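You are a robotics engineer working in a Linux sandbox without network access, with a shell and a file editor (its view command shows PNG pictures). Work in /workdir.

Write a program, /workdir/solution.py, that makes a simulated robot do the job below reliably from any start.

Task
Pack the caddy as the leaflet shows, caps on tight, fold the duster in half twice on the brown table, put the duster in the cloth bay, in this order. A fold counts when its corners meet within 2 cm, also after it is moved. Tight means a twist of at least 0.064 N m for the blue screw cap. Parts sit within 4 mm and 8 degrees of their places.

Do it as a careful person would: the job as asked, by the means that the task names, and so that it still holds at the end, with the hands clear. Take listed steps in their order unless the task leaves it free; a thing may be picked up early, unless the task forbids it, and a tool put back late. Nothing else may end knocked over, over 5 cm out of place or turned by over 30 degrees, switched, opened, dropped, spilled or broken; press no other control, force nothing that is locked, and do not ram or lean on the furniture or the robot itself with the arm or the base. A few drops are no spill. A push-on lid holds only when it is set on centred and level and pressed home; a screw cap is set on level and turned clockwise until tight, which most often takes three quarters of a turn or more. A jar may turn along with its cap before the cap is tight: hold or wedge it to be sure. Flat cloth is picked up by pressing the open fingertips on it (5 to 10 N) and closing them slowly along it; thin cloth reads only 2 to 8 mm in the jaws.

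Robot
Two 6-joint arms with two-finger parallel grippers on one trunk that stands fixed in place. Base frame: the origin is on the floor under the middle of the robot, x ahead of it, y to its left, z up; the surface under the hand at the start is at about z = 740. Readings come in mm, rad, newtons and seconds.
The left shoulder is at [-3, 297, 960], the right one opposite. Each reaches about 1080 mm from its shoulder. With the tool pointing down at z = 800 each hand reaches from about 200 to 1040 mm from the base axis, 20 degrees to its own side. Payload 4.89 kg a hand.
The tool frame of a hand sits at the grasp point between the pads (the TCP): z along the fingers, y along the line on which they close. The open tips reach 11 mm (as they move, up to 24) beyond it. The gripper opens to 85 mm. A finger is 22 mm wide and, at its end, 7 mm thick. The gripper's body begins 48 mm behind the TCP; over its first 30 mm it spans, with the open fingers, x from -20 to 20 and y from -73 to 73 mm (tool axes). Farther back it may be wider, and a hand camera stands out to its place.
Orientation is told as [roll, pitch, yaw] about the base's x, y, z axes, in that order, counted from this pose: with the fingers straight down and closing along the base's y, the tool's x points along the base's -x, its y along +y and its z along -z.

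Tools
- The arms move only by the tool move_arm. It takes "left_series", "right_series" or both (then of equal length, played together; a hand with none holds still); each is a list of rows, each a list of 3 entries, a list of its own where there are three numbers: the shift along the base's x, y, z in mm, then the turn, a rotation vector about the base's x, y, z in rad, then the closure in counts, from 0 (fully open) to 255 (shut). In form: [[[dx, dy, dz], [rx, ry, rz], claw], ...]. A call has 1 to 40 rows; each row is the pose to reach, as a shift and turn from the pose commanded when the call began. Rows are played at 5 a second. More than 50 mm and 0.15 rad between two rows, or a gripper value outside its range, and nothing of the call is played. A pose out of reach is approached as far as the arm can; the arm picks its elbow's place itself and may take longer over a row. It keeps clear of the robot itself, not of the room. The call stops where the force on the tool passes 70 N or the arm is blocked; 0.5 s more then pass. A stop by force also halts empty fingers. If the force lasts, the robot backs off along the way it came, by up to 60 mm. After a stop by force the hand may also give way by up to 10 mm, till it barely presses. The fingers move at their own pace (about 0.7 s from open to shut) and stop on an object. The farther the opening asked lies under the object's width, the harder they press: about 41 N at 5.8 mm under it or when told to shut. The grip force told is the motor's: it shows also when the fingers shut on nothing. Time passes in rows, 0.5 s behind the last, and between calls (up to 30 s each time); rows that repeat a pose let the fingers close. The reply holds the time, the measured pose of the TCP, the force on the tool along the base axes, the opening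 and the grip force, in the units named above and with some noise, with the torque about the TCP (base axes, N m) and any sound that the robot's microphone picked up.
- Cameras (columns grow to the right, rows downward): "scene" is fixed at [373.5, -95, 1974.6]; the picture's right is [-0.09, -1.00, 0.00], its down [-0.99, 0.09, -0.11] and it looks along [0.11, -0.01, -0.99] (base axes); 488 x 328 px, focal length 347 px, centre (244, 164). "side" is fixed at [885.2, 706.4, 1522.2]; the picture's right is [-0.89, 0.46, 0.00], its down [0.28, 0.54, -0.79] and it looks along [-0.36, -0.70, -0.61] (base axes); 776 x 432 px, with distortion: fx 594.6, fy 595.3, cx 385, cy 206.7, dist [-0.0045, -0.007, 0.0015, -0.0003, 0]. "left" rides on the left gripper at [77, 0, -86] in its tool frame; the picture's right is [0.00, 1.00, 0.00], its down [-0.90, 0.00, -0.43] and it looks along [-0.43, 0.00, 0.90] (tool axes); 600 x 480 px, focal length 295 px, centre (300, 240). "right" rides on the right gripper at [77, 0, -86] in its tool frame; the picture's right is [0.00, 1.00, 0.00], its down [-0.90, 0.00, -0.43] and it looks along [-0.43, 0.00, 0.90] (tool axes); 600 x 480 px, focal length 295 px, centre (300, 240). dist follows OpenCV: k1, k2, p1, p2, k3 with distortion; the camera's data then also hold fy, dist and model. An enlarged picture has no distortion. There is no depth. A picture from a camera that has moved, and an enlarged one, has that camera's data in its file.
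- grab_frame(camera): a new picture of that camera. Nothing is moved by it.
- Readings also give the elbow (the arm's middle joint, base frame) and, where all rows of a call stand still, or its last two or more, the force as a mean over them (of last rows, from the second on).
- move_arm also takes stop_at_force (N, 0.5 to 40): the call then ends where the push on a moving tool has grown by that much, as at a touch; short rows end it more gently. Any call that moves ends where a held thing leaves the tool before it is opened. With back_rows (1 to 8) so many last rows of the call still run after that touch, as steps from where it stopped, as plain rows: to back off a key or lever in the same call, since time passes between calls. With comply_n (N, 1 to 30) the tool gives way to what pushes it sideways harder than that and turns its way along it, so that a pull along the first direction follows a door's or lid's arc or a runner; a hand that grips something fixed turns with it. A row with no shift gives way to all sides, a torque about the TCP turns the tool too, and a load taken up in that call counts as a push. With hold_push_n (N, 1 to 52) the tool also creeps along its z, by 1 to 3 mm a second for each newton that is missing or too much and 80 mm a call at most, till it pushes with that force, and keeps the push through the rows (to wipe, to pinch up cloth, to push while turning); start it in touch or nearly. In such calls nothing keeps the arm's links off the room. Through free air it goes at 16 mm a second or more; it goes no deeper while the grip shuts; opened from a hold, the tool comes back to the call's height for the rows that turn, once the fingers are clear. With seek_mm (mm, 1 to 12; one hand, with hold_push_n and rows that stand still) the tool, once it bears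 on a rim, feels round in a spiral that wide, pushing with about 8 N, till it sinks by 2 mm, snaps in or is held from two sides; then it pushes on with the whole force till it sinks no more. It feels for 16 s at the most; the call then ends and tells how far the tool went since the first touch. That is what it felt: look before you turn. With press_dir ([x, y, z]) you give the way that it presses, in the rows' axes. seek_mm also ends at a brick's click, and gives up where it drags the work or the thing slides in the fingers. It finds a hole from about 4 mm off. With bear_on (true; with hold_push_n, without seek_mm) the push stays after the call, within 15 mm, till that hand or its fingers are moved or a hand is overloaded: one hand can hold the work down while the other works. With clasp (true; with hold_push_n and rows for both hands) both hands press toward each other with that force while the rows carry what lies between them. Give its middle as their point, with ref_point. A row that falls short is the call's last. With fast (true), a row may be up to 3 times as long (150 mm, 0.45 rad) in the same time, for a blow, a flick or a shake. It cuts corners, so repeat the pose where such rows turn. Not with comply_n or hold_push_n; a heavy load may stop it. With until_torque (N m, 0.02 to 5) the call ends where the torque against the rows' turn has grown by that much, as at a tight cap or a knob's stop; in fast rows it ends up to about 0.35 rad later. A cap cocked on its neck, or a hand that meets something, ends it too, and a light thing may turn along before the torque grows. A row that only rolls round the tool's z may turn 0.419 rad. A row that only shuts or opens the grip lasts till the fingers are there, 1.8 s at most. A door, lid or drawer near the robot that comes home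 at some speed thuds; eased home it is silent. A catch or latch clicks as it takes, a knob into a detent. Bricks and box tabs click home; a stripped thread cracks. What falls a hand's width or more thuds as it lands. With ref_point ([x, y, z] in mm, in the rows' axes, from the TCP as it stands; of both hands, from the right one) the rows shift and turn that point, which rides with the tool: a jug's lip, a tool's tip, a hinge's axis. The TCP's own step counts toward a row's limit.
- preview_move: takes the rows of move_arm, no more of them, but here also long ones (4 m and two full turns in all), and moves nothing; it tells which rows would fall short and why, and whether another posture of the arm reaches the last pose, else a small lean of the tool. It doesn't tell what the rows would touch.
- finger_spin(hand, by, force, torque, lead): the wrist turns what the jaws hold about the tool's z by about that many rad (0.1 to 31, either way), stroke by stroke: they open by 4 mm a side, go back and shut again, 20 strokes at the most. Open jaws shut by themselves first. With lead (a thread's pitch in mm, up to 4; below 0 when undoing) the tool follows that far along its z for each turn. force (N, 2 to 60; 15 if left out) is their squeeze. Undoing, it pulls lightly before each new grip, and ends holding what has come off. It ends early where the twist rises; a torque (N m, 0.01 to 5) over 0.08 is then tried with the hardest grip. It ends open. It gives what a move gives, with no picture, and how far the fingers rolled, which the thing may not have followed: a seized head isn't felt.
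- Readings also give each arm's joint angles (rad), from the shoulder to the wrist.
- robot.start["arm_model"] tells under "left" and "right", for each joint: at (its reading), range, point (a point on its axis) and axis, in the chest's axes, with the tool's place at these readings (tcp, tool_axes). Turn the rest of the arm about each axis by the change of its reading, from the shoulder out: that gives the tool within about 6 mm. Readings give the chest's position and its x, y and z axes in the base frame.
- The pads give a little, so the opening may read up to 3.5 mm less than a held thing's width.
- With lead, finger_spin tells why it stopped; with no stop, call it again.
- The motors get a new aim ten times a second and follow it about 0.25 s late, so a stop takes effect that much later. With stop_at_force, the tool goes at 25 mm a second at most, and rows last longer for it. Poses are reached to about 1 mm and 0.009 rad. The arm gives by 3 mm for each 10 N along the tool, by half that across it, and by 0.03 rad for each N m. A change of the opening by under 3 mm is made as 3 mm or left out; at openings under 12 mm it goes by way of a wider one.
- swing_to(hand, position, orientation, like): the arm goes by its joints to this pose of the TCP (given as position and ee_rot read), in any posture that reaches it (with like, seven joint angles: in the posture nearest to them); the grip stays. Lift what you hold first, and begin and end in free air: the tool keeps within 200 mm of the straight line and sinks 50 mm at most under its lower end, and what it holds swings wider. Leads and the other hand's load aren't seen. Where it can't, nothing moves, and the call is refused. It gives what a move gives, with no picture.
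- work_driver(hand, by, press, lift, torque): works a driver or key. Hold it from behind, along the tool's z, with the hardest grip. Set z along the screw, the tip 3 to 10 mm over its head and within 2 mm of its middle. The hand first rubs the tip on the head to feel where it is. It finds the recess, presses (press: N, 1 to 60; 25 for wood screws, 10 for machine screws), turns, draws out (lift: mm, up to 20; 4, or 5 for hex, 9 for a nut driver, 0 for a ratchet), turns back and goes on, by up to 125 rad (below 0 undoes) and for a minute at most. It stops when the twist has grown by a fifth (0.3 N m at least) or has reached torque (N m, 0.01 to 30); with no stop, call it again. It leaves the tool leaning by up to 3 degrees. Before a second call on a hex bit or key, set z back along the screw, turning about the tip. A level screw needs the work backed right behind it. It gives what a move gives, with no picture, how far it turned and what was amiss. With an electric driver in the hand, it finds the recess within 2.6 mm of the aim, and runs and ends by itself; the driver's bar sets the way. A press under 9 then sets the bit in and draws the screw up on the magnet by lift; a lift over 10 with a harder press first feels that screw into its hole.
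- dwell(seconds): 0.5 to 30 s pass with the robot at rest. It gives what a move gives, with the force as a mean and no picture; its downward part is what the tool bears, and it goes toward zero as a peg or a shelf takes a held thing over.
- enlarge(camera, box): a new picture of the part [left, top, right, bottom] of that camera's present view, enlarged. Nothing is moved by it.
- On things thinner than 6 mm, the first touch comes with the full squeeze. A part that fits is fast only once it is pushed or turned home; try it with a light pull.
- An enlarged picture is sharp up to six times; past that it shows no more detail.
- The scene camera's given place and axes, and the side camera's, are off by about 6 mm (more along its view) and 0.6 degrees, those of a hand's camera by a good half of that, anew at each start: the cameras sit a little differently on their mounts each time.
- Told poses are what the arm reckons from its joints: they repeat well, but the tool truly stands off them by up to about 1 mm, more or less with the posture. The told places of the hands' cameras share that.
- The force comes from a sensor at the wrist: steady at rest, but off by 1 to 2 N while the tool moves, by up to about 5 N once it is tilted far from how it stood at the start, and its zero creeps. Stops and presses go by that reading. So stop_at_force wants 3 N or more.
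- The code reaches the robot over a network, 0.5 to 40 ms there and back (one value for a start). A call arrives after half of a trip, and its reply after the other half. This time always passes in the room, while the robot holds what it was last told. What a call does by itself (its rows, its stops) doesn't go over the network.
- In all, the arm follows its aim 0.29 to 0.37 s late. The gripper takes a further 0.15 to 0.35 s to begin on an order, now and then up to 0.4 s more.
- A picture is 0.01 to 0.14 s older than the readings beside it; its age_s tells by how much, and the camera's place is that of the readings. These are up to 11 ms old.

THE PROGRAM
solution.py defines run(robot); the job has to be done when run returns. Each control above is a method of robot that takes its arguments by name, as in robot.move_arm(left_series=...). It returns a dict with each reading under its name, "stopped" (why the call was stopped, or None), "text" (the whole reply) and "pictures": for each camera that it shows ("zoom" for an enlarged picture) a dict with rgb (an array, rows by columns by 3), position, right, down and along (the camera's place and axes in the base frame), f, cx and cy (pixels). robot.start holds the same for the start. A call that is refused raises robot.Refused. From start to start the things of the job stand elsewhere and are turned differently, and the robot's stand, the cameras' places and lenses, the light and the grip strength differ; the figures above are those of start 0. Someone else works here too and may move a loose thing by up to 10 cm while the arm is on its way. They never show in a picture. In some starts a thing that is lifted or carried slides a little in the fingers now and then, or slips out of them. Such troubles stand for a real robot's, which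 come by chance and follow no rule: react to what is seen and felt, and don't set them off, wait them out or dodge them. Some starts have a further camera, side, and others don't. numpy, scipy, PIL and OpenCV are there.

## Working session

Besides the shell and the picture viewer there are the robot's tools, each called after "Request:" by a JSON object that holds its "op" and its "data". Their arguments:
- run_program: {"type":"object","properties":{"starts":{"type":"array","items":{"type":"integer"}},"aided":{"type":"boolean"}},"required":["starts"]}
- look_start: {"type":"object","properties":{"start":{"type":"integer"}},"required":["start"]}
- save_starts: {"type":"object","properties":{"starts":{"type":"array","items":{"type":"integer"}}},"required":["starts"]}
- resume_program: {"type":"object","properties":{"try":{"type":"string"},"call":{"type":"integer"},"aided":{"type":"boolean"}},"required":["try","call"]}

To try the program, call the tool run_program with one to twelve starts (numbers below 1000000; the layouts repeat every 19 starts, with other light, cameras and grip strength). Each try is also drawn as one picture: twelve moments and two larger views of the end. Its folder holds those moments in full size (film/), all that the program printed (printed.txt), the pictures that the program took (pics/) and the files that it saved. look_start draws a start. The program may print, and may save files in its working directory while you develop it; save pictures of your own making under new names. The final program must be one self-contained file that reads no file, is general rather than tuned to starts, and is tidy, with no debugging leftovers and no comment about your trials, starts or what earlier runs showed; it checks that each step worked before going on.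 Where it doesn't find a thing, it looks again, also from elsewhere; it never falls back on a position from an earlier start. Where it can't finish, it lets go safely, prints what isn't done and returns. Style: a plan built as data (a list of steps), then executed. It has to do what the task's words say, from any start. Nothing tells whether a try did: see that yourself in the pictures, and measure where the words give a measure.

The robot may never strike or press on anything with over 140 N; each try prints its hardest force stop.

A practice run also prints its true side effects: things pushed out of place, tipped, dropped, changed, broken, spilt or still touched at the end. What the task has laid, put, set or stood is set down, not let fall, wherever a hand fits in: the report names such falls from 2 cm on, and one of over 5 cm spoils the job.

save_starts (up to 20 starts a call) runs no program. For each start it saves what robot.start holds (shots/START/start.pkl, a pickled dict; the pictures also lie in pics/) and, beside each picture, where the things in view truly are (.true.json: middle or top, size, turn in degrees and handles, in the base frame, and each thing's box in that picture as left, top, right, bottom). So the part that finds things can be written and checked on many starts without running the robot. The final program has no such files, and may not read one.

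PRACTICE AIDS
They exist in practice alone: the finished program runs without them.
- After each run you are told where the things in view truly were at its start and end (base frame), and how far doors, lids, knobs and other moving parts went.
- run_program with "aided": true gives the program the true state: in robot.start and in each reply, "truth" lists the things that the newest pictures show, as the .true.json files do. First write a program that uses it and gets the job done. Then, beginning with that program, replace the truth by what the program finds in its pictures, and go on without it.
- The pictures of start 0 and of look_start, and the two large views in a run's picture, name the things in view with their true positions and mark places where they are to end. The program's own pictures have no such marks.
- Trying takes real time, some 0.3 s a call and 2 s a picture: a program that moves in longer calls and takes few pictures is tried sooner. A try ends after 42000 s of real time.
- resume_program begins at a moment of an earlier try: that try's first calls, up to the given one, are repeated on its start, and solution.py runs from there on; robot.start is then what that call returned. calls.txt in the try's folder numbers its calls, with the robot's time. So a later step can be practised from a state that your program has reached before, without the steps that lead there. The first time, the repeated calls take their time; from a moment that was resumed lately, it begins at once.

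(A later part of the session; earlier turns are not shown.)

```bash
cd /workdir && cat src/10_base.py src/20_shapes.py src/30_vision.py
```

```text
"""Pack the cleaning caddy as its leaflet shows, fold the duster twice and lay it in the cloth bay.

Lengths are in mm, forces in N, angles in rad unless a name says otherwise. The job is the list PLAN
at the end of this file; run() works through it, and every step checks its own result.
"""
import itertools
import math
from dataclasses import dataclass, field

import cv2
import numpy as np
from scipy.optimize import least_squares
from scipy.spatial.transform import Rotation

EX, EY, EZ = np.eye(3)
DOWN = np.diag([-1.0, 1.0, -1.0])  # tool axes with the fingers down, closing along y
TABLE_Z = 740.0                    # nominal height of the table; the survey measures it


class Failed(Exception):
    """A step did not work out."""


# ------------------------------------------------------------------------------------ geometry

def unit(v):
    v = np.asarray(v, float)
    return v / np.maximum(np.linalg.norm(v, axis=-1, keepdims=True), 1e-12)


def second(pair):
    return pair[1]


def norm(v):
    return float(np.linalg.norm(v))


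def turn(rotvec):
    return Rotation.from_rotvec(rotvec).as_matrix()


def rotvec(matrix):
    return Rotation.from_matrix(matrix).as_rotvec()


def swing(a, b):
    """The shortest rotation that takes direction a to direction b."""
    axis = np.cross(a, b)
    return turn(unit(axis) * math.atan2(norm(axis), np.dot(a, b)))


def degrees_between(a, b):
    return math.degrees(math.atan2(norm(np.cross(a, b)), np.dot(a, b)))


def tool_axes(yaw_deg, lean_deg=0.0):
    """Tool pointing down, leaned about its closing line, then turned about the vertical."""
    return turn(EZ * math.radians(yaw_deg)) @ turn(EY * math.radians(lean_deg)) @ DOWN


def frame_along(axis):
    """Axes with z along the given direction and a level y."""
    y = unit(np.cross(EZ, axis)) if abs(axis[2]) < 0.5 else swing(EZ, axis)[:, 1]
    return np.c_[np.cross(y, axis), y, axis]


def heading(angle_deg):
    return np.array([math.cos(math.radians(angle_deg)), math.sin(math.radians(angle_deg)), 0.0])


@dataclass
class Pose:
    p: np.ndarray
    R: np.ndarray = field(default_factory=lambda: np.eye(3))

    def __matmul__(self, other):
        return Pose(self.p + self.R @ other.p, self.R @ other.R)

    @property
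    def axis(self):
        return self.R[:, 2]

    def inverse(self):
        return Pose(-self.R.T @ self.p, self.R.T)

    def out(self, points):
        return np.asarray(points, float) @ self.R.T + self.p

    def into(self, points):
        return (np.asarray(points, float) - self.p) @ self.R

    def shifted(self, by):
        return Pose(self.p + by, self.R)

    def raised(self, by):
        return self.shifted(EZ * by)

    def turned(self, matrix, pivot):
        return Pose(pivot + matrix @ (self.p - pivot), matrix @ self.R)


def box_distance(points, low, high):
    """Signed distance of points from an axis-parallel box."""
    q = np.maximum(np.subtract(low, points), np.subtract(points, high))
    return np.linalg.norm(np.maximum(q, 0), axis=-1) + np.minimum(q.max(axis=-1), 0)


def circle(centre, radius, count):
    """Points and tangents of a level circle."""
    a = np.linspace(0, 2 * math.pi, count, endpoint=False)
    c, s, zero = np.cos(a), np.sin(a), np.zeros(count)
    return np.c_[c, s, zero] * radius + centre, np.c_[-s, c, zero]


def line(a, b, count):
    """Points and tangents of a straight edge, short of its ends."""
    a, b = np.array(a, float), np.array(b, float)
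    return a + (np.arange(count)[:, None] + 0.5) / count * (b - a), np.tile(unit(b - a), (count, 1))


def stack(curves):
    return np.vstack([c[0] for c in curves]), np.vstack([c[1] for c in curves])


# -------------------------------------------------------------------------------------- shapes

class Lathe:
    """A round part. Its outline lists (height, radius, colour of the band that begins there, sharp edge)."""

    def __init__(self, *outline):
        rows = [(0.0, 0.0, outline[0][2], False), *outline, (outline[-1][0], 0.0, None, False)]
        self.z, self.r = (np.array([row[i] for row in rows], float) for i in (0, 1))
        self.colours, self.sharp = [row[2] for row in rows[:-1]], [row[3] for row in rows]
        self.dz, self.dr = np.diff(self.z), np.diff(self.r)
        self.height, self.radius = self.z[-1], self.r.max()
        self.skin = self._skin()
        heights = np.linspace(0, self.height, int(self.height / 8) + 2)
        self.rings = np.vstack([circle(EZ * z, self.radius_at(np.clip(z, 0.1, self.height - 0.1)), 10)[0] for z in heights])

    def _skin(self):
        """Points spread over the coloured surface, with their normals, areas and colours."""
        points, normals, areas, colours = [], [], [], []
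        for i, colour in enumerate(self.colours):
            length = math.hypot(self.dz[i], self.dr[i])
            if colour is None or length < 2.5:
                continue
            rings = max(1, round(length / 11))
            for t in (np.arange(rings) + 0.5) / rings:
                radius = self.r[i] + t * self.dr[i]
                count = max(6, round(radius * 0.7))
                ring, _ = circle(np.zeros(3), 1.0, count)
                points.append(ring * max(radius - 3, radius / 2) + EZ * (self.z[i] + t * self.dz[i]))
                normals.append((ring * self.dz[i] - EZ * self.dr[i]) / length)
                areas += [radius * length / rings / count] * count
                colours += [colour] * count
        return np.vstack(points), np.vstack(normals), np.array(areas), np.array(colours)

    def radius_at(self, z):
        return np.interp(z, self.z + np.arange(len(self.z)) * 1e-6, self.r, left=-1.0, right=-1.0)

    def distance(self, points):
        """Signed distance of points (in the part's frame) from its surface."""
        rho, z = np.hypot(points[..., 0], points[..., 1]), points[..., 2]
        result = np.maximum(rho - self.radius, np.maximum(-z, z - self.height))
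        near = result < 60
        rho, z, nearest = rho[near], z[near], np.inf
        for z0, r0, dz, dr in zip(self.z, self.r, self.dz, self.dr):
            t = np.clip(((z - z0) * dz + (rho - r0) * dr) / (dz * dz + dr * dr), 0, 1)
            nearest = np.minimum(nearest, np.hypot(z - z0 - t * dz, rho - r0 - t * dr))
        result[near] = np.where(rho < self.radius_at(z), -nearest, nearest)
        return result

    def hides(self, points, eye, margin):
        """Which points lie behind the part (grown by margin) as seen from eye."""
        ray = eye - points
        closest = ((EZ * self.height / 2 - points) * unit(ray)).sum(axis=1)
        span = math.hypot(self.height / 2, self.radius) + 2
        start, end = np.maximum(closest - span, 1.0), np.maximum(closest + span, 1.0)
        steps = start[:, None] + (end - start)[:, None] * np.linspace(0, 1, 48) ** 1.3
        probe = points[:, None] + unit(ray)[:, None] * steps[..., None]
        radius = self.radius_at(probe[..., 2])
        return ((radius > 0) & (np.hypot(probe[..., 0], probe[..., 1]) < radius + margin)).any(axis=1)

    def contour(self, eye):
        """Points and tangents of the edges that show from eye."""
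        rho, azimuth = max(math.hypot(eye[0], eye[1]), 1e-6), math.atan2(eye[1], eye[0])
        curves = []
        for i in np.flatnonzero(self.dz > 2):
            cosine = (self.r[i] + self.dr[i] / self.dz[i] * (eye[2] - self.z[i])) / rho
            for sign in (-1, 1) if abs(cosine) < 1 else ():
                a = azimuth + sign * math.acos(cosine)
                ends = [(self.r[j] * math.cos(a), self.r[j] * math.sin(a), self.z[j]) for j in (i, i + 1)]
                curves.append(line(*ends, max(2, int(self.dz[i] / 2))))
        for i in range(1, len(self.z) - 1):
            points, tangents = circle(EZ * self.z[i], self.r[i], int(np.clip(self.r[i] * 3, 20, 64)))
            outward = points[:, :2] @ eye[:2] / self.r[i] - self.r[i]
            below, above = (self.dz[j] * outward - self.dr[j] * (eye[2] - self.z[i]) > 0 for j in (i - 1, i))
            keep = (below | above) if self.sharp[i] else (below ^ above)
            curves.append((points[keep], tangents[keep]))
        points, tangents = stack(curves)
        keep = ~self.hides(points, eye, -0.4)
        return points[keep], tangents[keep]


class Squeezed:
    """A round part that the jaws have pressed to a share of its width along its y."""

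    def __init__(self, shape, share):
        self.shape, self.scale = shape, np.array([1.0, share, 1.0])

    def contour(self, eye):
        points, tangents = self.shape.contour(eye / self.scale)
        return points * self.scale, tangents * self.scale


class Caddy:
    """The caddy in its own frame: origin on the table under its middle, y toward the cloth bay."""
    HALF_X, HALF_Y, DIVIDE_Y = 105.0, 180.0, -26.0
    BAY_Z, DECK_Z, RIM_Z, SOCKET_Z = 6.0, 24.0, 34.0, 52.0
    WALL = 4.0
    BAY = np.array([0.0, 77.0, BAY_Z])
    #         name: (x, y, radius, height of the mouth, height of the floor)
    SEATS = {
        "far right": (68.0, -140.0, 16.6, DECK_Z, 6.0),
        "middle right": (0.0, -140.0, 25.6, DECK_Z, 6.0),
        "middle left": (0.0, -68.0, 19.6, DECK_Z, 6.0),
        "near right": (-68.0, -140.0, 23.1, DECK_Z, 6.0),
        "near left": (-68.0, -68.0, 19.6, DECK_Z, 6.0),
        "right socket": (70.0, -92.0, 7.5, SOCKET_Z, 6.0),
        "left socket": (70.0, -48.0, 7.5, SOCKET_Z, 6.0),
    }
    SOCKET_RADIUS = 11.5
    BARE_DECK = np.array([-34.0, -46.0, DECK_Z])  # a spot between the pockets
    TOP = np.array([(x, y, 24.0) for x in np.linspace(-97, 97, 11) for y in np.linspace(-172, 172, 17)])

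    def contour(self, eye):
        x, y, d = self.HALF_X, self.HALF_Y, self.DIVIDE_Y
        curves = [circle(np.array([sx, sy, mouth]), r, int(2 * r + 12)) for sx, sy, r, mouth, _ in self.SEATS.values()]
        curves.append(line((-x, -y, self.DECK_Z), (x, -y, self.DECK_Z), 36))
        curves += [line((s, -y, self.DECK_Z), (s, d - 12, self.DECK_Z), 24) for s in (-x, x)]
        points, tangents = stack(curves)
        keep = ~self.hides(points + EZ, eye, 0.5) | (points[:, 2] > self.RIM_Z)
        return points[keep], tangents[keep]

    def hides(self, points, eye, margin):
        ray = unit(eye - points)
        probe = points[:, None] + ray[:, None] * np.arange(1.0, 70.0, 2.0)[:, None]
        return (self.distance(probe) < margin).any(axis=1)

    def floor(self, points):
        """Height of what lies under points: the table, the deck or the floor of the bay."""
        inside = (np.abs(points[..., 0]) < self.HALF_X) & (np.abs(points[..., 1]) < self.HALF_Y)
        return inside * np.where(points[..., 1] < self.DIVIDE_Y, self.DECK_Z, self.BAY_Z)

    def distance(self, points):
        x, y, d, t = self.HALF_X, self.HALF_Y, self.DIVIDE_Y, self.WALL
        boxes = [((-x, -y, 0), (x, d, self.DECK_Z)), ((-x, d, 0), (x, y, self.BAY_Z)),
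                 ((-x, d, 0), (x, d + t, self.RIM_Z)), ((-x, y - t, 0), (x, y, self.RIM_Z)),
                 ((-x, d, 0), (t - x, y, self.RIM_Z)), ((x - t, d, 0), (x, y, self.RIM_Z))]
        nearest = np.min([box_distance(points, *box) for box in boxes], axis=0)
        for sx, sy, _, mouth, _ in self.SEATS.values():
            if mouth > self.DECK_Z:
                side = np.hypot(points[..., 0] - sx, points[..., 1] - sy) - self.SOCKET_RADIUS
                nearest = np.minimum(nearest, np.maximum(side, points[..., 2] - mouth))
        return nearest


CADDY = Caddy()


@dataclass
class Part:
    """A loose part: its shape, how it is gripped, and where it is now (pose of its foot, if known)."""
    shape: Lathe
    grip_at: float        # height on the part at which the pads bear
    toe: float            # the fingers stay this far above its foot
    squeeze: float        # the jaws are told to close this far under its width
    give: float = 2.0     # the opening may read this far under its width
    stands: bool = True   # how it waits on the table: standing or lying
    pose: Pose = None
    packed: bool = False  # it stands in the caddy, or sits on something that does

    @property
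    def width(self):
        return 2 * float(self.shape.radius_at(self.grip_at))


def make_parts():
    """The parts in the order in which they are searched for: tall ones first, as they hide others."""
    def brush(handle, bristles, spread):
        return Lathe((0, 5.8, handle, 0), (1.7, 7, handle, 0), (92, 7, "grey", 1), (114, 7, bristles, 1),
                     (140, spread, None, 0))

    can = Lathe((0, 20.5, "red", 0), (2.5, 22.5, "red", 0), (82, 22.5, None, 1), (84, 21.5, "grey", 0),
                (84, 19.6, "grey", 0), (88, 19.2, "grey", 1), (94, 12.8, "grey", 0), (98, 5, None, 0), (106, 5, "grey", 1))
    blower = Lathe((0, 18.3, "orange", 0), (1, 19, "orange", 0), (20, 19, "orange", 0), (33, 24.8, "orange", 0),
                   (45.5, 27, "orange", 0), (58, 25, "orange", 0), (70, 17, "orange", 0), (78.5, 6.5, None, 0),
                   (78.5, 4.5, None, 1), (112, 1.8, None, 0))
    tube = Lathe((0, 15.3, "green", 0), (0.7, 16, "green", 0), (66, 16, None, 1), (66, 13.8, "green", 0),
                 (74, 13.8, None, 1), (74, 12, None, 0), (77, 12, "grey", 0))
    jar = Lathe((0, 23.7, "amber", 0), (1.3, 25, "amber", 0), (36.5, 25.1, None, 1), (48, 25, "slate", 1))
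    bottle = Lathe((0, 18, "pale", 0), (1, 19, "pale", 0), (60, 19, "grey", 1), (64, 18.7, "grey", 0), (71, 14.7, "grey", 0),
                   (75.5, 7.3, "grey", 0), (82, 7.3, "grey", 0), (85, 3, None, 0), (89.5, 3, None, 0))
    return {
        "spray can": Part(can, 64, 30, 8),
        "dust blower": Part(blower, 46, 26, 12, give=13),
        "swab tube": Part(tube, 48, 26, 8),
        "polish jar": Part(jar, 37, 22, 8),
        "dropper bottle": Part(bottle, 46, 26, 8, give=5),
        "red cap": Part(Lathe((0, 22, "red", 0), (28.5, 22, "red", 0), (31, 21, "red", 1)), 18, 4, 8, give=6),
        "green cap": Part(Lathe((0, 17, "green", 0), (14, 17, "green", 0), (16, 16.2, "green", 1)), 10, 2.5, 8),
        "blue brush": Part(brush("blue", None, 10.5), 68, 52, 8, stands=False),
        "black brush": Part(brush("black", "black", 7.7), 68, 52, 8, stands=False),
        "blue cap": Part(Lathe((0, 12.2, "blue", 0), (17.5, 12.3, "blue", 0), (21, 11, "blue", 1)), 12, 3, 8),
    }


# -------------------------------------------------------------------------------------- vision

#          name: (hue range in degrees, saturation range, brightness range)
COLOURS = {
    "red": ((-25, 13), (0.36, 1.0), (0.10, 1.0)),
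    "orange": ((12, 33), (0.68, 1.0), (0.12, 1.0)),
    "amber": ((26, 68), (0.55, 1.0), (0.08, 1.0)),
    "yellow": ((36, 70), (0.36, 1.0), (0.15, 1.0)),
    "green": ((85, 152), (0.20, 1.0), (0.08, 1.0)),
    "teal": ((162, 200), (0.25, 1.0), (0.08, 1.0)),
    "blue": ((204, 275), (0.20, 1.0), (0.08, 1.0)),
    "brown": ((10, 38), (0.22, 0.66), (0.12, 1.0)),
    "pale": ((-60, 300), (0.0, 0.40), (0.22, 1.0)),
    "grey": ((-60, 300), (0.0, 0.26), (0.30, 1.0)),
    "slate": ((-60, 300), (0.0, 0.34), (0.0, 0.64)),
    "black": ((-60, 300), (0.0, 0.62), (0.0, 0.55)),
}
MOUNT_ARM = 300.0  # a mount's turn is kept as the shift that it makes at this distance


class View:
    """A picture with its camera; mount corrects the camera's told place (shift and turn, own axes)."""

    def __init__(self, picture, mount=np.zeros(6), hand=None, opening=None):
        self.rgb = np.ascontiguousarray(picture["rgb"], np.uint8)
        self.height, self.width = self.rgb.shape[:2]
        axes = np.array([picture["right"], picture["down"], picture["along"]], float).T
        self.told = Pose(np.array(picture["position"], float), Rotation.from_matrix(axes).as_matrix())
        self.focal = np.array([picture["f"], picture.get("fy", picture["f"])], float)
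        self.centre = np.array([picture["cx"], picture["cy"]], float)
        self.hand, self.opening = hand, opening
        self.tones = cv2.GaussianBlur(np.sqrt(self.rgb.astype(np.float32) + 10), (0, 0), 1.0)
        self.hsv = cv2.cvtColor(cv2.GaussianBlur(self.rgb.astype(np.float32) / 255, (0, 0), 0.8), cv2.COLOR_RGB2HSV)
        self.masks = {}
        self.remount(mount)

    def remount(self, mount):
        self.camera = self.told @ Pose(mount[:3], turn(mount[3:] / MOUNT_ARM))
        self.eye = self.camera.p

    def project(self, points):
        local = self.camera.into(points)
        return self.centre + self.focal * local[..., :2] / np.maximum(local[..., 2:], 1.0)

    def on_level(self, pixels, z):
        """Where the rays of pixels meet the level z."""
        flat = (np.asarray(pixels, float) - self.centre) / self.focal
        rays = np.concatenate([flat, np.ones(flat.shape[:-1] + (1,))], axis=-1) @ self.camera.R.T
        return self.eye + rays * (z - self.eye[2]) / np.minimum(rays[..., 2:], -1e-3)

    def mask(self, colour):
        if colour not in self.masks:
            values = ((self.hsv[..., 0] + 60) % 360 - 60, self.hsv[..., 1], self.hsv[..., 2])
            self.masks[colour] = np.all([(v >= a) & (v <= b) for v, (a, b) in zip(values, COLOURS[colour])], axis=0)
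            if colour == "black":  # only what is narrow, and darker than what lies on both sides of it
                size = int(self.focal[0] * 32 / max(self.eye[2] - TABLE_Z - 20, 110)) | 1
                self.masks[colour] &= values[2] < 0.75 * cv2.morphologyEx(values[2], cv2.MORPH_CLOSE, np.ones((size, size)))
        return self.masks[colour]

    def pixels(self):
        return np.stack(np.meshgrid(np.arange(self.width), np.arange(self.height)), axis=-1) + 0.5

    def shows(self, colour, points):
        u, v = np.moveaxis(self.project(points), -1, 0)
        return self.mask(colour)[np.clip(v, 0, self.height - 1).astype(int), np.clip(u, 0, self.width - 1).astype(int)]

    def sees(self, points, others=()):
        """Which points are in the picture and hidden neither by the gripper nor by other things."""
        pixels = self.project(points)
        seen = ((pixels > 3) & (pixels < (self.width - 3, self.height - 3))).all(axis=-1)
        if self.hand is not None:
            eye, ends = self.hand.into(self.eye), self.hand.into(points)
            for low, high in gripper_boxes(self.opening):
                with np.errstate(divide="ignore", invalid="ignore"):
                    a, b = (low - eye) / (ends - eye), (high - eye) / (ends - eye)
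                enter, leave = np.minimum(a, b).max(axis=-1), np.maximum(a, b).min(axis=-1)
                seen &= ~((enter < leave) & (enter < 1) & (leave > 0))
        for shape, pose in others:
            seen &= ~shape.hides(pose.into(points), pose.into(self.eye), 1.0)
        return seen


def finger_reach(opening):
    """How far the fingertips stand beyond the TCP."""
    return math.sqrt(57.15 ** 2 - (opening / 2 - 5.5) ** 2) - 32.8


def gripper_boxes(opening):
    """Boxes in the tool frame that cover what the hand's camera sees of its own gripper."""
    h, t = opening / 2, finger_reach(opening)
    half = [((-12.5, h - 1, t - 42), (12.5, h + 14, t + 1.5)), ((-19, h - 3, -110), (19, h + 32, t - 37)),
            ((-21, 0, -110), (21, 75, -51))]
    mirrored = [((low[0], -high[1], low[2]), (high[0], -low[1], high[2])) for low, high in half]
    return [(np.array(low, float), np.array(high, float)) for low, high in half + mirrored]


class Edges:
    """The edge strength in a picture across a predicted contour, and how the contour moves with a pose."""
    STEP = 0.5

    def __init__(self, view, points, tangents, twists, pivot, reach_px):
        self.pixels = view.project(points)
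        along = unit(view.project(points + 0.1 * tangents) - self.pixels)
        self.normals = np.c_[along[:, 1], -along[:, 0]]
        moved = points + 0.01 * (twists[:, None, :3] + np.cross(twists[:, None, 3:], points - pivot))
        self.gain = ((view.project(moved) - self.pixels) * self.normals).sum(axis=-1).T / 0.01
        offsets = np.arange(-math.ceil(reach_px) - 2, math.ceil(reach_px) + 2.01, self.STEP)
        tones = 0
        for side in (-1.5, 0.0, 1.5):
            at = (self.pixels + side * along - 0.5)[:, None] + offsets[:, None] * self.normals[:, None]
            tones = tones + cv2.remap(view.tones, at.astype(np.float32), None, cv2.INTER_LINEAR,
                                      borderMode=cv2.BORDER_REPLICATE) / 3
        self.strength = np.linalg.norm(tones[:, 2:] - tones[:, :-2], axis=2)
        self.offsets = offsets[1:-1]

    def votes(self, moves):
        """For each trial move of the pose, how much of the contour then lies on edges."""
        index = np.rint((moves @ self.gain.T - self.offsets[0]) / self.STEP).astype(int)
        wide = cv2.dilate(np.minimum(self.strength, 0.7).astype(np.float32), np.ones((1, 5), np.uint8))
        return wide[np.arange(len(wide)), np.clip(index, 0, len(self.offsets) - 1)].sum(axis=1)

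    def nearest(self, reach_px):
        """Offset in pixels of the likeliest edge at each point, and whether there is one."""
        s, rows = self.strength, np.arange(len(self.strength))
        peaks = np.where((s[:, 1:-1] >= s[:, :-2]) & (s[:, 1:-1] >= s[:, 2:]), s[:, 1:-1], 0)
        i = np.argmax(peaks * np.exp(-0.5 * (self.offsets[1:-1] / reach_px * 1.3) ** 2), axis=1) + 1
        a, b, c = s[rows, i - 1], s[rows, i], s[rows, i + 1]
        fraction = np.clip(0.5 * (a - c) / np.minimum(a - 2 * b + c, -1e-6), -1, 1)
        return self.offsets[i] + self.STEP * fraction, peaks[rows, i - 1] > 0.14


def robust_step(gain, offsets, scale_px, prior_weight, prior_offset):
    """Least squares that gives little weight to stray edges."""
    step = np.zeros(gain.shape[1])
    for scale in (3 * scale_px, 2 * scale_px, scale_px, scale_px, scale_px):
        weight = 1 / (1 + ((offsets - gain @ step) / scale) ** 2) ** 2
        normal = (gain.T * weight) @ gain + np.diag(prior_weight)
        step = np.linalg.solve(normal, (gain.T * weight) @ offsets - prior_weight * prior_offset)
    return step


def slide(direction, span, doubt=None):
    """A freedom of a fit: shift along a direction, searched over +-span."""
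    return np.r_[direction, 0, 0, 0], span, doubt or max(span, 3.0)


def tip(axis, span_deg, doubt_deg=None):
    """A freedom of a fit: turn about an axis through the pivot, searched over +-span_deg."""
    return np.r_[0, 0, 0, np.radians(axis)], span_deg, doubt_deg or max(span_deg, 2.0)


def visible_contour(view, shape, pose, others):
    points, tangents = shape.contour(pose.into(view.eye))
    points, tangents = pose.out(points), tangents @ pose.R.T
    seen = view.sees(points, others)
    return points[seen], tangents[seen]


def fit(views, shape, pose, freedoms, others=(), pivot=None):
    """Fit a shape's contour to pictures. Gives the pose and the share of the contour that lies on edges."""
    twists, spans, doubts = (np.array(column, float) for column in zip(*freedoms))
    pivot_local = np.zeros(3) if pivot is None else pose.into(pivot)
    total, quality = np.zeros(len(twists)), 0.0
    for reach_px in (None, None, 4.0, 2.5, 2.0):
        centre, edges = pose.out(pivot_local), []
        for view in views:
            points, tangents = visible_contour(view, shape, pose, others)
            if len(points) >= 8:
                px_per_mm = view.focal[0] / max(view.camera.into(centre)[2], 30.0)
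                reach = reach_px or min(4 + 1.2 * norm(spans) * px_per_mm, 160)
                edges.append(Edges(view, points, tangents, twists, centre, reach))
        if not edges:
            return pose, 0.0
        gain = np.vstack([e.gain for e in edges])
        if reach_px is None:
            halves = np.minimum(spans * np.abs(gain).mean(axis=0) / 1.2, 24 if (spans > 0).sum() < 3 else 9)
            ticks = [np.linspace(-s, s, 2 * math.ceil(h) + 1) if h > 0 else [0.0] for s, h in zip(spans, halves)]
            moves = np.array(list(itertools.product(*ticks)))
            nearness = 1 - 0.03 * ((moves / np.maximum(spans, 1e-6)) ** 2).sum(axis=1)
            step = moves[np.argmax(sum(e.votes(moves) for e in edges) * nearness)]
            spans = spans * 0.3
        else:
            offsets, found = (np.concatenate(column) for column in zip(*(e.nearest(reach_px) for e in edges)))
            step = robust_step(gain[found], offsets[found], reach_px / 2, 4 / doubts ** 2, total)
            quality = float(np.mean(found & (np.abs(offsets - gain @ step) < 1.5)))
            total += step
        twist = step @ twists
        pose = pose.turned(turn(twist[3:]), centre).shifted(twist[:3])
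    return pose, quality


def colour_match(views, shape, feet, R, others=None, spill=0.7):
    """How well a part with its foot at each of these places agrees with the colours, and how much of it shows.

    Without others, the test is the quick one: fewer points, and only the part's middle has to be in sight.
    """
    points, normals, areas, colours = (column[::3] if others is None else column for column in shape.skin)
    points, normals = feet[:, None] + points @ R.T, normals @ R.T
    hit, seen, beyond, rim = np.zeros((4, *points.shape[:2]))
    whole = np.full(len(feet), 1e-6)
    for view in views:
        cosine = (unit(view.eye - points) * normals).sum(axis=-1)
        if others is None:
            in_sight = view.sees(points.mean(axis=1))[:, None]
        else:
            in_sight = view.sees(points.reshape(-1, 3), others).reshape(cosine.shape)
        facing, grazing = np.maximum(cosine, 0) * areas, (np.abs(cosine) < 0.4) * in_sight
        seen += facing * in_sight
        rim += grazing
        whole = np.maximum(whole, facing.sum(axis=1))
        for colour in set(colours):
            band = colours == colour
            hit[:, band] += (facing * in_sight)[:, band] * view.shows(colour, points[:, band])
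            beyond[:, band] += grazing[:, band] * view.shows(colour, points[:, band] + 9 * normals[band])
    # Each colour has to show for itself, however small its band, and has to end at the part's outline.
    bands = [(hit[:, colours == c].sum(axis=1), seen[:, colours == c].sum(axis=1) + 1e-6) for c in set(colours)]
    score = np.exp(sum(np.log(0.04 + 0.96 * h / s) * np.sqrt(s) for h, s in bands) / sum(np.sqrt(s) for _, s in bands))
    return score * (1 - spill * (beyond.sum(axis=1) / (rim.sum(axis=1) + 1)) ** 2), seen.sum(axis=1) / whole


def edge_matches(view, shape, pose):
    """Points of a fitted shape (own frame), the pixels of their edges, and the edges' normals."""
    points, tangents = visible_contour(view, shape, pose, ())
    edges = Edges(view, points, tangents, np.zeros((1, 6)), pose.p, 3)
    offsets, found = edges.nearest(2.5)
    pixels = edges.pixels + offsets[:, None] * edges.normals
    return pose.into(points)[found], pixels[found], edges.normals[found]


def calibrate(matches, caddy, deck_z=None):
    """Solve for the camera's mount and the caddy's pose from the caddy's edges as matched in several views."""
    def caddy_at(x):
        return Pose(caddy.p + x[6:9], turn(EZ * x[9] / MOUNT_ARM) @ caddy.R)

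    def residuals(x):
        pose, result = caddy_at(x), [0.3 * x[:6]]
        for view, points, pixels, normals in matches:
            view.remount(x[:6])
            result.append(((view.project(pose.out(points)) - pixels) * normals).sum(axis=1))
        if deck_z is not None:
            result.append(np.full(200, 3 * (pose.p[2] + CADDY.DECK_Z - deck_z)))
        return np.concatenate(result)

    x = least_squares(residuals, np.zeros(10)).x
    solution = least_squares(residuals, x, loss="soft_l1", f_scale=0.5)
    return solution.x[:6], caddy_at(solution.x), float(np.median(np.abs(solution.fun)))
```

```bash
cd /workdir && cat src/40_motion.py src/50_station.py
```

```text
# -------------------------------------------------------------------------------------- motion

UPPER_ARM, FOREARM, WRIST_SIDE, WRIST_LINK, TOOL_LENGTH = 425.0, 392.0, 134.0, 100.0, 242.0
ROLL_LIMIT = 2.85
COLUMN_ROOM, BEAM_ROOM = 156.0, 135.0  # the wrist keeps this far from its arm's base and from the beam that bears it
BEAM = ((-60.0, -600.0, 600.0), (120.0, 600.0, 797.0))
FINEST_SCALE = 4.0  # pixels to the mm in an enlarged picture
CAMERA_ON_HAND = Pose(np.array([77.0, 0.0, -86.0]), np.array([[0, -0.903, -0.43], [1, 0, 0], [0, -0.43, 0.903]]))


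def finger_points(opening):
    """Points on the corners and outer faces of the two fingers, in the tool frame."""
    h, t = opening / 2, finger_reach(opening)
    half = [(x, h + thickness, t - back) for x in (-11, 0, 11)
            for back, thickness in ((0, 0), (0, 7), (6, 12), (15, 13.5), (25, 13.5), (36, 13.5))]
    return np.array(half + [(x, -y, z) for x, y, z in half], float)


def gripper_balls(opening):
    """Balls (x, y, z, radius) that cover the hand behind its fingers, in the tool frame."""
    h, t = opening / 2, finger_reach(opening)
    knuckle, driver = np.array([h + 17, t - 48]), np.array([52 + 0.13 * opening, -78])
    links = [(*(knuckle + s * (driver - knuckle)), 9.5) for s in (0, 0.33, 0.66, 1)]
    links += [(h + 7, t - 46, 9.0), (h / 2 + 10, t / 2 - 58, 9.0)]
    balls = [(x, side * y, z, r) for y, z, r in links for x in (-10, 10) for side in (-1, 1)]
    balls += [(x, y, -60, 12) for x in (-9, 9) for y in (-14, 0, 14)] + [(0, y, -90, 30) for y in (-12, 12)]
    balls += [(0, 0, z, 40) for z in range(-125, -280, -30)]
    balls += [(80, 0, -99, 18), (55, 0, -110, 9), (-42, 0, -92, 18), (-42, 0, -106, 18)]
    return np.array(balls, float)


def smooth(t):
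    return t * t * (3 - 2 * t)


class Hand:
    """One arm with its gripper and camera."""

    def __init__(self, robot, name):
        self.robot, self.name = robot, name
        self.inward = 1.0 if name == "right" else -1.0
        self.base = np.add(robot.start["arm_model"][name]["point"][0], robot.start["chest position"])
        self.mount = np.zeros(6)
        self.read(robot.start)
        self.claw = self.counts(self.opening)

    def read(self, reply):
        def get(key):
            return reply[f"{self.name}_{key}"]
        self.pose = Pose(np.array(get("position"), float), Rotation.from_euler("xyz", get("ee_rot")).as_matrix() @ DOWN)
        self.force, self.torque = np.array(get("force"), float), np.array(get("wrist_torque"), float)
        self.opening, self.reply = float(get("opening")), reply
        return reply

    @staticmethod
    def counts(opening):
        return int(np.clip(round(np.interp(opening, (0, 4.3, 25.2, 85.2), (255, 240, 180, 0))), 0, 255))

    def posture(self, p, R):
        """For tool poses: balls that cover the arm, the wrist's roll, and whether the pose is in easy reach."""
        z = R[..., :, 2]
        wrist = p - TOOL_LENGTH * z
        d = wrist - self.base
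        across = np.maximum(np.hypot(d[..., 0], d[..., 1]), WRIST_SIDE + 1)
        pan = np.arctan2(d[..., 1], d[..., 0]) - self.inward * np.arcsin(WRIST_SIDE / across)
        ahead = np.stack([np.cos(pan), np.sin(pan), 0 * pan], axis=-1)
        left = np.cross(EZ, ahead)
        link = unit(np.cross(z, left))
        corner = wrist - WRIST_LINK * link
        forearm_end = corner - (WRIST_SIDE - 7) * self.inward * left
        r, h = ((forearm_end - self.base) * ahead).sum(axis=-1), forearm_end[..., 2] - self.base[2]
        span = np.maximum(np.hypot(r, h), 1.0)
        bend = np.arccos(np.clip((UPPER_ARM ** 2 + span ** 2 - FOREARM ** 2) / (2 * UPPER_ARM * span), -1, 1))
        rise = (np.arctan2(h, r) + bend)[..., None]
        elbow = self.base + UPPER_ARM * (np.cos(rise) * ahead + np.sin(rise) * EZ)
        outer = forearm_end - 22 * self.inward * left
        centres = [a + s * (b - a) for a, b in ((wrist, corner), (corner, outer), (forearm_end, elbow))
                   for s in (0.25, 0.5, 0.75, 1.0)]
        x = R[..., :, 0]
        roll = np.arctan2((np.cross(x, link) * z).sum(axis=-1), -(x * link).sum(axis=-1))
        easy = (span < UPPER_ARM + FOREARM - 12) & (span > 138) & (r > 90) & (np.abs((z * left).sum(axis=-1)) < 0.9)
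        close = np.stack(centres[:8] + [p - back * z for back in (120, 180, TOOL_LENGTH)], axis=-2)
        easy &= box_distance(close, self.base - 160 * EZ, self.base + 10 * EZ).min(axis=-1) > COLUMN_ROOM
        easy &= box_distance(close, *BEAM).min(axis=-1) > BEAM_ROOM
        return np.stack(centres, axis=-2), roll, easy & (np.abs(roll) < ROLL_LIMIT)

    def path(self, start, goal, step=35.0, turn_step=0.11):
        """Poses from start to goal: a straight line, turning the way round that the wrist allows."""
        q = Rotation.from_matrix(goal.R @ start.R.T).as_quat()
        spin = (2 * math.atan2(q[2], q[3]) + math.pi) % (2 * math.pi) - math.pi
        lean = rotvec(turn(-spin * EZ) @ goal.R @ start.R.T)
        for total in (spin, spin - math.copysign(2 * math.pi, spin)):
            count = max(norm(goal.p - start.p) / step, math.hypot(total, norm(lean)) / turn_step)
            count = max(1, math.ceil(1.5 * count))
            poses = [Pose(start.p + s * (goal.p - start.p), turn(s * total * EZ) @ turn(s * lean) @ start.R)
                     for s in smooth(np.arange(1, count + 1) / count)]
            roll = self.posture(np.array([start.p] + [x.p for x in poses]), np.array([start.R] + [x.R for x in poses]))[1]
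            if np.abs(np.diff(roll)).max() < math.pi:
                break
        return poses

    def rows(self, poses):
        return [[(x.p - self.pose.p).tolist(), rotvec(x.R @ self.pose.R.T).tolist(), self.claw] for x in poses]

    def play(self, rows, **options):
        return self.read(self.robot.move_arm(**{self.name + "_series": rows}, **options))

    def follow(self, poses, **options):
        """Pass through the poses, in as few calls as possible. Gives the reason of a stop, or None."""
        while poses:
            count = 0
            while count < min(len(poses), 40) and norm(rotvec(poses[count].R @ self.pose.R.T)) < 2.9:
                count += 1
            first = self.path(self.pose, poses[0], 45.0, 0.14)[:-1] if self.far_from(poses[0]) else []
            batch = (first + poses[:count])[:40]
            poses = poses[max(len(batch) - len(first), 0):]
            stopped = self.play(self.rows(batch), **options)["stopped"]
            if stopped:
                return stopped
        return None

    def far_from(self, pose):
        return norm(pose.p - self.pose.p) > 48 or norm(rotvec(pose.R @ self.pose.R.T)) > 0.145

    def go(self, *goals, opening=None, rest=0, step=35.0, **options):
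        """Move through the goals and stay there for some rows. Gives the reason of a stop, or None."""
        if opening is not None:
            self.claw = self.counts(opening)
        poses = []
        for start, goal in zip((self.pose,) + goals, goals):
            poses += self.path(start, goal, step)
        stopped = self.follow(poses + [goals[-1]] * rest, **options)
        if not stopped and (norm(goals[-1].p - self.pose.p) > 12 or self.far_from(goals[-1])):
            return "the pose was out of reach"
        return stopped

    def creep(self, shift, step, force):
        """Move straight by shift at an even pace until a touch. Tells whether there was one."""
        count = max(1, math.ceil(norm(shift) / step))
        return bool(self.follow([self.pose.shifted(shift * i / count) for i in range(1, count + 1)], stop_at_force=force))

    def stay(self, rows, **options):
        return self.play([[[0, 0, 0], [0, 0, 0], self.claw]] * rows, **options)

    def push(self, force, rows=5, **options):
        """Press straight down with a force. Gives the reply."""
        return self.stay(rows, hold_push_n=force, press_dir=[0, 0, -1], **options)

    def ease(self):
        """Take off a push, so that the tool stays where it is when the jaws open."""
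        if self.force[2] > 3:
            self.push(1, 4)

    def set_opening(self, opening, rows=4):
        self.claw = self.counts(opening)
        self.stay(rows)

    def look(self):
        picture = self.robot.grab_frame(camera=self.name)["pictures"][self.name]
        return View(picture, self.mount, self.pose, self.opening)

    def look_at(self, points, margin):
        """An enlarged picture of these points with a margin (mm) round them."""
        local = (self.pose @ CAMERA_ON_HAND).into(points)
        lens = self.robot.start["pictures"][self.name]
        height, width = lens["rgb"].shape[:2]
        depth = np.maximum(local[:, 2:], 20.0)
        pixels = (lens["cx"], lens["cy"]) + lens["f"] * local[:, :2] / depth
        low, high = (pixels - lens["f"] * margin / depth).min(axis=0), (pixels + lens["f"] * margin / depth).max(axis=0)
        least = max(1 / 6, lens["f"] / depth.mean() / FINEST_SCALE)
        half = np.array([width, height]) / 2 * min(max(((high - low) / (width, height)).max(), least), 1)
        middle = np.clip((low + high) / 2, half, (width, height) - half)
        box = [int(round(v)) for v in (*(middle - half), *(middle + half))]
        return View(self.robot.enlarge(camera=self.name, box=box)["pictures"]["zoom"], self.mount, self.pose, self.opening)


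# ------------------------------------------------------------------------- what is where, and room

WALL_GAP = 8.0          # between the table's right edge and the wall
LEAFLET_SLOPE = 0.35    # the leaflet stands behind the caddy and leans back by this much
LEAFLET_HEIGHT = 270.0
REST_HEIGHT = 19.0      # axis of a brush on the brush rest
REST_MIDDLE = 55.0      # from a brush's end to the middle between the rest's two cradles
ARM_RADIUS = 50.0
SURE, LIKELY = 0.5, 0.3 # scores of a part that is found
ROOMY = 10.0            # clearance beyond this is worth nothing more
#                    point looked at (caddy frame), distance, yaw, lean
CALIBRATION_VIEWS = [((0, -60, 24), 290, 0, 0), ((0, -60, 24), 240, -150, 10), ((0, -100, 24), 230, -90, -25),
                     ((0, -60, 24), 220, 0, -20), ((0, -100, 24), 230, 90, 30), ((-60, 100, 24), 350, 0, 0)]
SURVEY_VIEWS = [((-150, -70, 0), 380, 0, 5), ((-150, 190, 0), 380, 0, 5), ((-150, -60, 0), 360, -90, -10),
                ((-40, -60, 0), 400, 0, 10), ((-100, 330, 0), 420, 0, 0), ((-200, 60, 0), 330, 60, 15)]
CADDY_VIEWS = [((0, -20, 24), 400, 0, 10), ((0, 40, 24), 400, 60, 15)]


class Station:
    """Both hands, and what is known of the table and the things on it."""

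    def __init__(self, robot):
        self.robot = robot
        self.left, self.right = Hand(robot, "left"), Hand(robot, "right")
        self.parts = make_parts()
        self.caddy = None
        self.table = None               # a frame on the table, where the caddy first stood
        self.wall = -CADDY.HALF_Y - 60  # the wall's y in that frame, until it is measured
        self.front, self.far_end = -CADDY.HALF_X - 230, 600.0  # the table's front and left edges, likewise
        self.back = CADDY.HALF_X + 4    # the leaflet's foot is at least this far back

    @property
    def table_z(self):
        return self.table.p[2]

    def things(self, but=()):
        return [(p.shape, p.pose) for name, p in self.parts.items() if p.pose is not None and name not in but]

    def screens(self, pose, *but):
        """The things that may hide something at a pose."""
        return [(s, p) for s, p in self.things(but) + [(CADDY, self.caddy)] if norm((p.p - pose.p)[:2]) < 260]

    def on_table(self, points, margin):
        u, v, _ = np.moveaxis(self.table.into(points), -1, 0)
        return (u > self.front + margin) & (v > self.wall + WALL_GAP + margin) & (v < self.far_end - margin)

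    def room_distance(self, points):
        """Distance of points from the wall and from the space that the leaflet may take."""
        u, v, h = np.moveaxis(self.table.into(points), -1, 0)
        face = (self.back + LEAFLET_SLOPE * np.minimum(h, LEAFLET_HEIGHT) - u) * 0.94
        return np.minimum(v - self.wall, np.maximum(face, np.maximum(h - LEAFLET_HEIGHT, v - 350)))

    def distance(self, points, but=()):
        nearest = np.minimum(self.room_distance(points), CADDY.distance(self.caddy.into(points)))
        for shape, pose in self.things(but):
            nearest = np.minimum(nearest, shape.distance(pose.into(points)))
        return nearest

    def clearance(self, hand, poses, opening, but=(), load=None):
        """Free room round the hand, its arm and its load (points in the tool frame) at each pose."""
        p, R = np.array([x.p for x in poses]), np.array([x.R for x in poses])

        def placed(points):
            return p[:, None] + np.einsum("nij,kj->nki", R, points)

        fingers = finger_points(opening) if load is None else np.vstack([finger_points(opening), load])
        balls = gripper_balls(opening)
        centres = placed(balls[:, :3])
        body = np.minimum(self.distance(centres, but), centres[..., 2] - self.table_z) - balls[:, 3]
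        arm, _, easy = hand.posture(p, R)
        arm = np.minimum(self.distance(arm, but), arm[..., 2] - self.table_z - 80) - ARM_RADIUS
        tips = self.distance(placed(fingers), but) + 2
        return np.where(easy, np.minimum(np.minimum(tips.min(axis=1), body.min(axis=1)), arm.min(axis=1)), -99.0)

    def route(self, hand, goal, opening, but=(), load=None, least_rise=0.0):
        """Corners of a way to goal: up, across at the least height that is free, and down."""
        start, away = hand.pose, self.table.R[:, 1]
        ends = min(self.clearance(hand, [start, goal], opening, but, load).min(), 14.0)
        low, high = sorted((start.p[2], goal.p[2]))
        levels = [(high + least_rise + rise, rise) for rise in (0, 25, 50, 80, 120, 160)]
        levels += [(z, 400 + high - z) for z in np.arange(high - 50, max(low + least_rise, self.table_z + 170), -50)]
        best, best_room = None, -np.inf
        for (z, _), aside in sorted(itertools.product(levels, (0, 50, 110, 180)), key=lambda way: way[0][1] + way[1]):
            up, over = (x.raised(z - x.p[2]) for x in (start, goal))
            corners = [up, up.shifted(away * aside), over.shifted(away * aside), over, goal]
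            across = [x for a, b in zip(corners[:3], corners[1:4]) for x in hand.path(a, b, 20.0)]
            room = self.clearance(hand, across, opening, but, load)
            from_end = np.min([[norm(x.p - e.p) + 150 * norm(rotvec(x.R @ e.R.T)) for x in across] for e in (up, over)], axis=0)
            room = (room - np.minimum(14.0, ends - 1 + from_end / 10)).min()
            if room > best_room:
                best, best_room = corners, room
            if room >= 0:
                break
        if best_room < -9:
            raise Failed("no free way for the hand")
        return [b for a, b in zip([start] + best, best) if norm(a.p - b.p) + 100 * norm(a.R - b.R) > 0.5] or [goal]

    def travel(self, goal, opening=None, hand=None, rest=2):
        """Take an empty hand to a pose."""
        hand = hand or self.right
        stopped = hand.go(*self.route(hand, goal, max(hand.opening, opening or 0)), opening=opening, rest=rest, step=45)
        if stopped:
            raise Failed(f"the {hand.name} hand did not get there: {stopped}")

    def viewpoint(self, target, distance, yaw, lean):
        """A pose of the right hand, clear of the room, whose camera has the target above the fingers."""
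        R = self.table.R @ tool_axes(yaw, lean)
        eye = target - distance * R @ CAMERA_ON_HAND.R @ unit([0, -0.17, 1])
        pose = Pose(eye - R @ CAMERA_ON_HAND.p, R)
        pose = pose.raised(max(0.0, self.table_z + 175 - pose.p[2]))
        shifts = sorted(itertools.product((0, -40, -80, -130, 50), range(0, 150, 20), (0, 30, 60)), key=norm)
        poses = [pose.shifted(self.table.R @ s) for s in shifts]
        room = self.clearance(self.right, poses, 85.0)
        return poses[int(np.argmax(np.minimum(room, 15)))]

    def look_from(self, target, distance, yaw, lean):
        self.travel(self.viewpoint(self.table.out(target), distance, yaw, lean), opening=85)
        return self.right.look()

    # ---- the caddy and the table

    def spot_caddy(self, pictures):
        """The caddy's rough pose from the first picture that shows all of it."""
        for picture in pictures:
            view = View(picture)
            count, labels, stats, _ = cv2.connectedComponentsWithStats(view.mask("teal").astype(np.uint8))
            for label in 1 + np.argsort(-stats[1:, cv2.CC_STAT_AREA])[:3]:
                mask = cv2.morphologyEx((labels == label).astype(np.uint8), cv2.MORPH_OPEN, np.ones((3, 3), np.uint8))
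                pixels = np.argwhere(mask)[:, ::-1] + 0.5
                if len(pixels) < 200:
                    continue
                middle, size, angle = cv2.minAreaRect(view.on_level(pixels, TABLE_Z + 20)[:, :2].astype(np.float32))
                if abs(max(size) - 2 * CADDY.HALF_Y - 8) < 30 and abs(min(size) - 2 * CADDY.HALF_X - 8) < 35:
                    yaw = (angle + (90 if size[0] > size[1] else 0) + 90) % 180 - 90
                    return Pose(np.array([*middle, TABLE_Z]), turn(EZ * math.radians(yaw)))
        return None

    def park_left(self):
        hand = self.left
        high = max(hand.pose.p[2], TABLE_Z + 330)
        hand.go(hand.pose.raised(high - hand.pose.p[2]), Pose(np.array([420.0, 520.0, high]), DOWN), opening=85, step=45)

    def find_caddy(self):
        pictures = self.robot.start["pictures"]
        self.caddy = self.spot_caddy([pictures[c] for c in ("scene", "right", "side", "left") if c in pictures])
        self.park_left()
        for x, y in ((400, -380), (520, -300), (420, -150)):
            if self.caddy is None:
                self.right.go(Pose(np.array([x, y, TABLE_Z + 380]), DOWN), rest=2)
                self.caddy = self.spot_caddy([self.robot.grab_frame(camera=c)["pictures"][c] for c in ("right", "scene")])
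        if self.caddy is None:
            raise Failed("the caddy was not found")
        self.table = self.caddy

    def calibrate_camera(self):
        """Measure the caddy's pose and the right camera's true mount, from several sides and one touch."""
        hand, sightings, span = self.right, [], 28
        deck = [(x, y, CADDY.DECK_Z) for x in (-CADDY.HALF_X, CADDY.HALF_X) for y in (-CADDY.HALF_Y, CADDY.DIVIDE_Y)]
        for target, *where in CALIBRATION_VIEWS:
            self.travel(self.viewpoint(self.caddy.out(target), *where), opening=85, rest=4)
            view = hand.look_at(self.caddy.out(deck), span)
            middle = self.caddy.out(np.mean(deck, axis=0))
            pose, _ = fit([view], CADDY, self.caddy, [slide(EX, span), slide(EY, span), tip(EZ, span / 7)], pivot=middle)
            pose, quality = fit([view], CADDY, pose, [slide(EX, 3), slide(EY, 3), slide(EZ, 6), tip(EZ, 0, 2),
                                                     tip(EX, 0, 1), tip(EY, 0, 1)], pivot=middle)
            if quality > 0.45:
                sightings.append((view, *edge_matches(view, CADDY, pose)))
                hand.mount, self.caddy, _ = calibrate(sightings, self.caddy)
                self.table, span = self.caddy, 14
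        if len(sightings) < 3:
            raise Failed("the caddy could not be measured")
        spot = self.caddy @ Pose(CADDY.BARE_DECK + EZ * (finger_reach(0) + 7), DOWN)
        self.travel(spot.raised(40), opening=0, rest=0)
        hand.go(spot, step=20)
        touched = hand.creep(-14 * EZ, 1.0, 3.5)
        deck_z = hand.pose.p[2] - finger_reach(0) if touched else None
        hand.go(spot.raised(60))
        hand.mount, self.caddy, misfit = calibrate(sightings, self.caddy, deck_z)
        self.table = self.caddy
        if misfit > 1.0:
            raise Failed("the views of the caddy disagree")

    def follow_caddy(self, pose):
        """Take a new pose of the caddy, and of what stands in it."""
        for part in self.parts.values():
            if part.packed:
                part.pose = pose @ self.caddy.inverse() @ part.pose
        self.caddy = pose

    def caddy_in_place(self, view, others):
        """Whether the caddy's floor shows in a picture where it should."""
        points = self.caddy.out(CADDY.TOP)
        seen = view.sees(points, others)
        return seen.sum() < 10 or view.shows("teal", points[seen]).mean() > 0.8

    def find_caddy_again(self):
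        """Measure the caddy anew from above, after it has been moved."""
        for where in CADDY_VIEWS:
            self.travel(self.viewpoint(self.table.out(where[0]), *where[1:]))
            view, best = self.right.look(), (self.caddy, 0.0)
            shifts = np.array([(x, y, 0.0) for x in range(-130, 131, 6) for y in range(-130, 131, 6)])
            for angle in (0, -8, 8, -16, 16):
                start = Pose(self.caddy.p, turn(EZ * math.radians(angle)) @ self.caddy.R)
                cover = view.shows("teal", start.out(CADDY.TOP) + shifts[:, None]).mean(axis=1)
                freedoms = [slide(EX, 14), slide(EY, 14), tip(EZ, 5)]
                best = max(best, fit([view], CADDY, start.shifted(shifts[np.argmax(cover)]), freedoms), key=second)
            if best[1] > 0.45:
                return self.follow_caddy(best[0])
        raise Failed("the caddy was not found")

    def table_edge(self, views, us, vs, axis):
        """Where the brown ends in a grid of places, along us (axis 0) or vs (axis 1)."""
        points = self.table.out(np.stack(np.broadcast_arrays(us[:, None], vs, 0.0), axis=-1))
        votes = sum((view.sees(points) & ~view.shows("yellow", points)) * (view.shows("brown", points) - 0.3) for view in views)
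        return (us, vs)[axis][np.argmax(np.cumsum(votes.sum(axis=1 - axis)))]

    def measure_table(self, views):
        """Find the table's front edge and its right edge, behind which the wall stands."""
        self.front = self.table_edge(views, np.arange(-CADDY.HALF_X - 30, -420, -1.0), np.arange(-200.0, 300, 10), 0)
        across = np.arange(-CADDY.HALF_Y - 30, -380, -1.0)
        self.wall = self.table_edge(views, np.arange(self.front + 20, 100, 8), across, 1) - WALL_GAP

    # ---- the parts

    def postures(self, part, standing):
        """The ways a part can rest: (axes, offset of its foot from the spot on the floor under its middle)."""
        if standing:
            return [(np.eye(3), np.zeros(3))]
        shape = part.shape
        heights = [shape.radius] if part.stands else [REST_HEIGHT, part.width / 2 + 1]
        return [(frame_along(heading(a)), EZ * h - heading(a) * shape.height / 2) for a in range(0, 360, 10) for h in heights]

    def refine(self, name, views, pose, span):
        """Fit a resting part near a pose. Gives the pose and a score from its edges and colours."""
        shape, others = self.parts[name].shape, self.screens(pose, name)
        freedoms = [slide(EX, span), slide(EY, span)] + ([] if pose.axis[2] > 0.7 else [tip(EZ, min(span, 6))])
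        pose, quality = fit(views, shape, pose, freedoms, others, pivot=pose.out(EZ * shape.height / 2))
        colour, shown = colour_match(views, shape, pose.p[None], pose.R, others)
        return pose, float(quality * colour[0] * min(1.0, shown[0] / 0.5))

    def search(self, name, views, standing):
        """Look for a part all over the table. Gives the likeliest pose, or None, and its score."""
        part = self.parts[name]
        shape, others = part.shape, self.things([name])
        for view in views if "slate" in shape.colours else ():  # wall, floor and gripper are as dark as the part
            points = view.on_level(view.pixels(), self.table_z)
            view.mask("slate")[~(self.on_table(points, 5) & view.sees(points))] = False
        spots = np.stack(np.broadcast_arrays(np.arange(self.front + 8, CADDY.HALF_X + 10, 4)[:, None],
                                             np.arange(self.wall + 22, self.far_end, 4), 0.0), axis=-1).reshape(-1, 3)
        spots = self.table.out(spots)
        spots[:, 2] += CADDY.floor(self.caddy.into(spots))
        postures = self.postures(part, standing)
        middles = spots + postures[0][1] + postures[0][0][:, 2] * shape.height / 2
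        girth = 0.6 * float(shape.radius_at(shape.height / 2))
        likely = np.any([view.sees(middles) & view.shows(c, middles) for view in views for c in set(shape.skin[3])], axis=0)
        for other, pose in others:
            likely &= other.distance(pose.into(middles)) > girth
        spots = spots[likely]
        if not len(spots):
            return None, 0.0
        scores = np.array([colour_match(views, shape, spots + offset, R)[0] for R, offset in postures])
        core = np.linspace(girth, shape.height - girth, 7)[:, None] * EZ
        for row, (R, offset) in zip(scores, postures):
            row *= CADDY.distance(self.caddy.into((spots + offset)[:, None] + core @ R.T)).min(axis=1) > girth - 0.5
        heights = np.array([offset[2] for _, offset in postures])
        best = None, 0.0
        for _ in range(12):
            i, j = np.unravel_index(np.argmax(scores), scores.shape)
            if scores[i, j] < max(0.4, best[1]):
                break
            scores[np.ix_(heights == heights[i], np.linalg.norm(spots - spots[j], axis=1) < 14)] = 0
            best = max(best, self.refine(name, views, Pose(spots[j] + postures[i][1], postures[i][0]), 7), key=second)
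        return best

    def survey(self):
        """Find the caddy, the wall and all the parts."""
        self.find_caddy()
        self.calibrate_camera()
        views = [self.look_from(*where) for where in SURVEY_VIEWS[:3]]
        self.measure_table(views)
        for name, part in self.parts.items():
            pose, score = self.search(name, views, part.stands)
            part.pose = pose if score > SURE else None
        for name, part in self.parts.items():
            if part.pose is None:
                self.find_again(name)

    def find_again(self, name):
        """Look for a part from one place after another, also for one that has fallen over."""
        part, views, best = self.parts[name], [], (None, 0.0)
        part.pose = None
        for where in SURVEY_VIEWS:
            views = views[-2:] + [self.look_from(*where)]
            if len(views) > 1:
                best = max(best, *(self.search(name, views, standing) for standing in {part.stands, False}), key=second)
            if best[1] > SURE:
                break
        if best[1] < LIKELY:
            raise Failed(f"the {name} was not found")
        part.pose = best[0]

    def gone(self, view):
        """The loose parts that should show in a picture where they were, and don't."""
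        names = []
        for name, part in self.parts.items():
            if part.pose is not None and not part.packed:
                colour, shown = colour_match([view], part.shape, part.pose.p[None], part.pose.R, self.things([name]), spill=0)
                if shown[0] > 0.6 and colour[0] < 0.35:
                    names.append(name)
        return names
```

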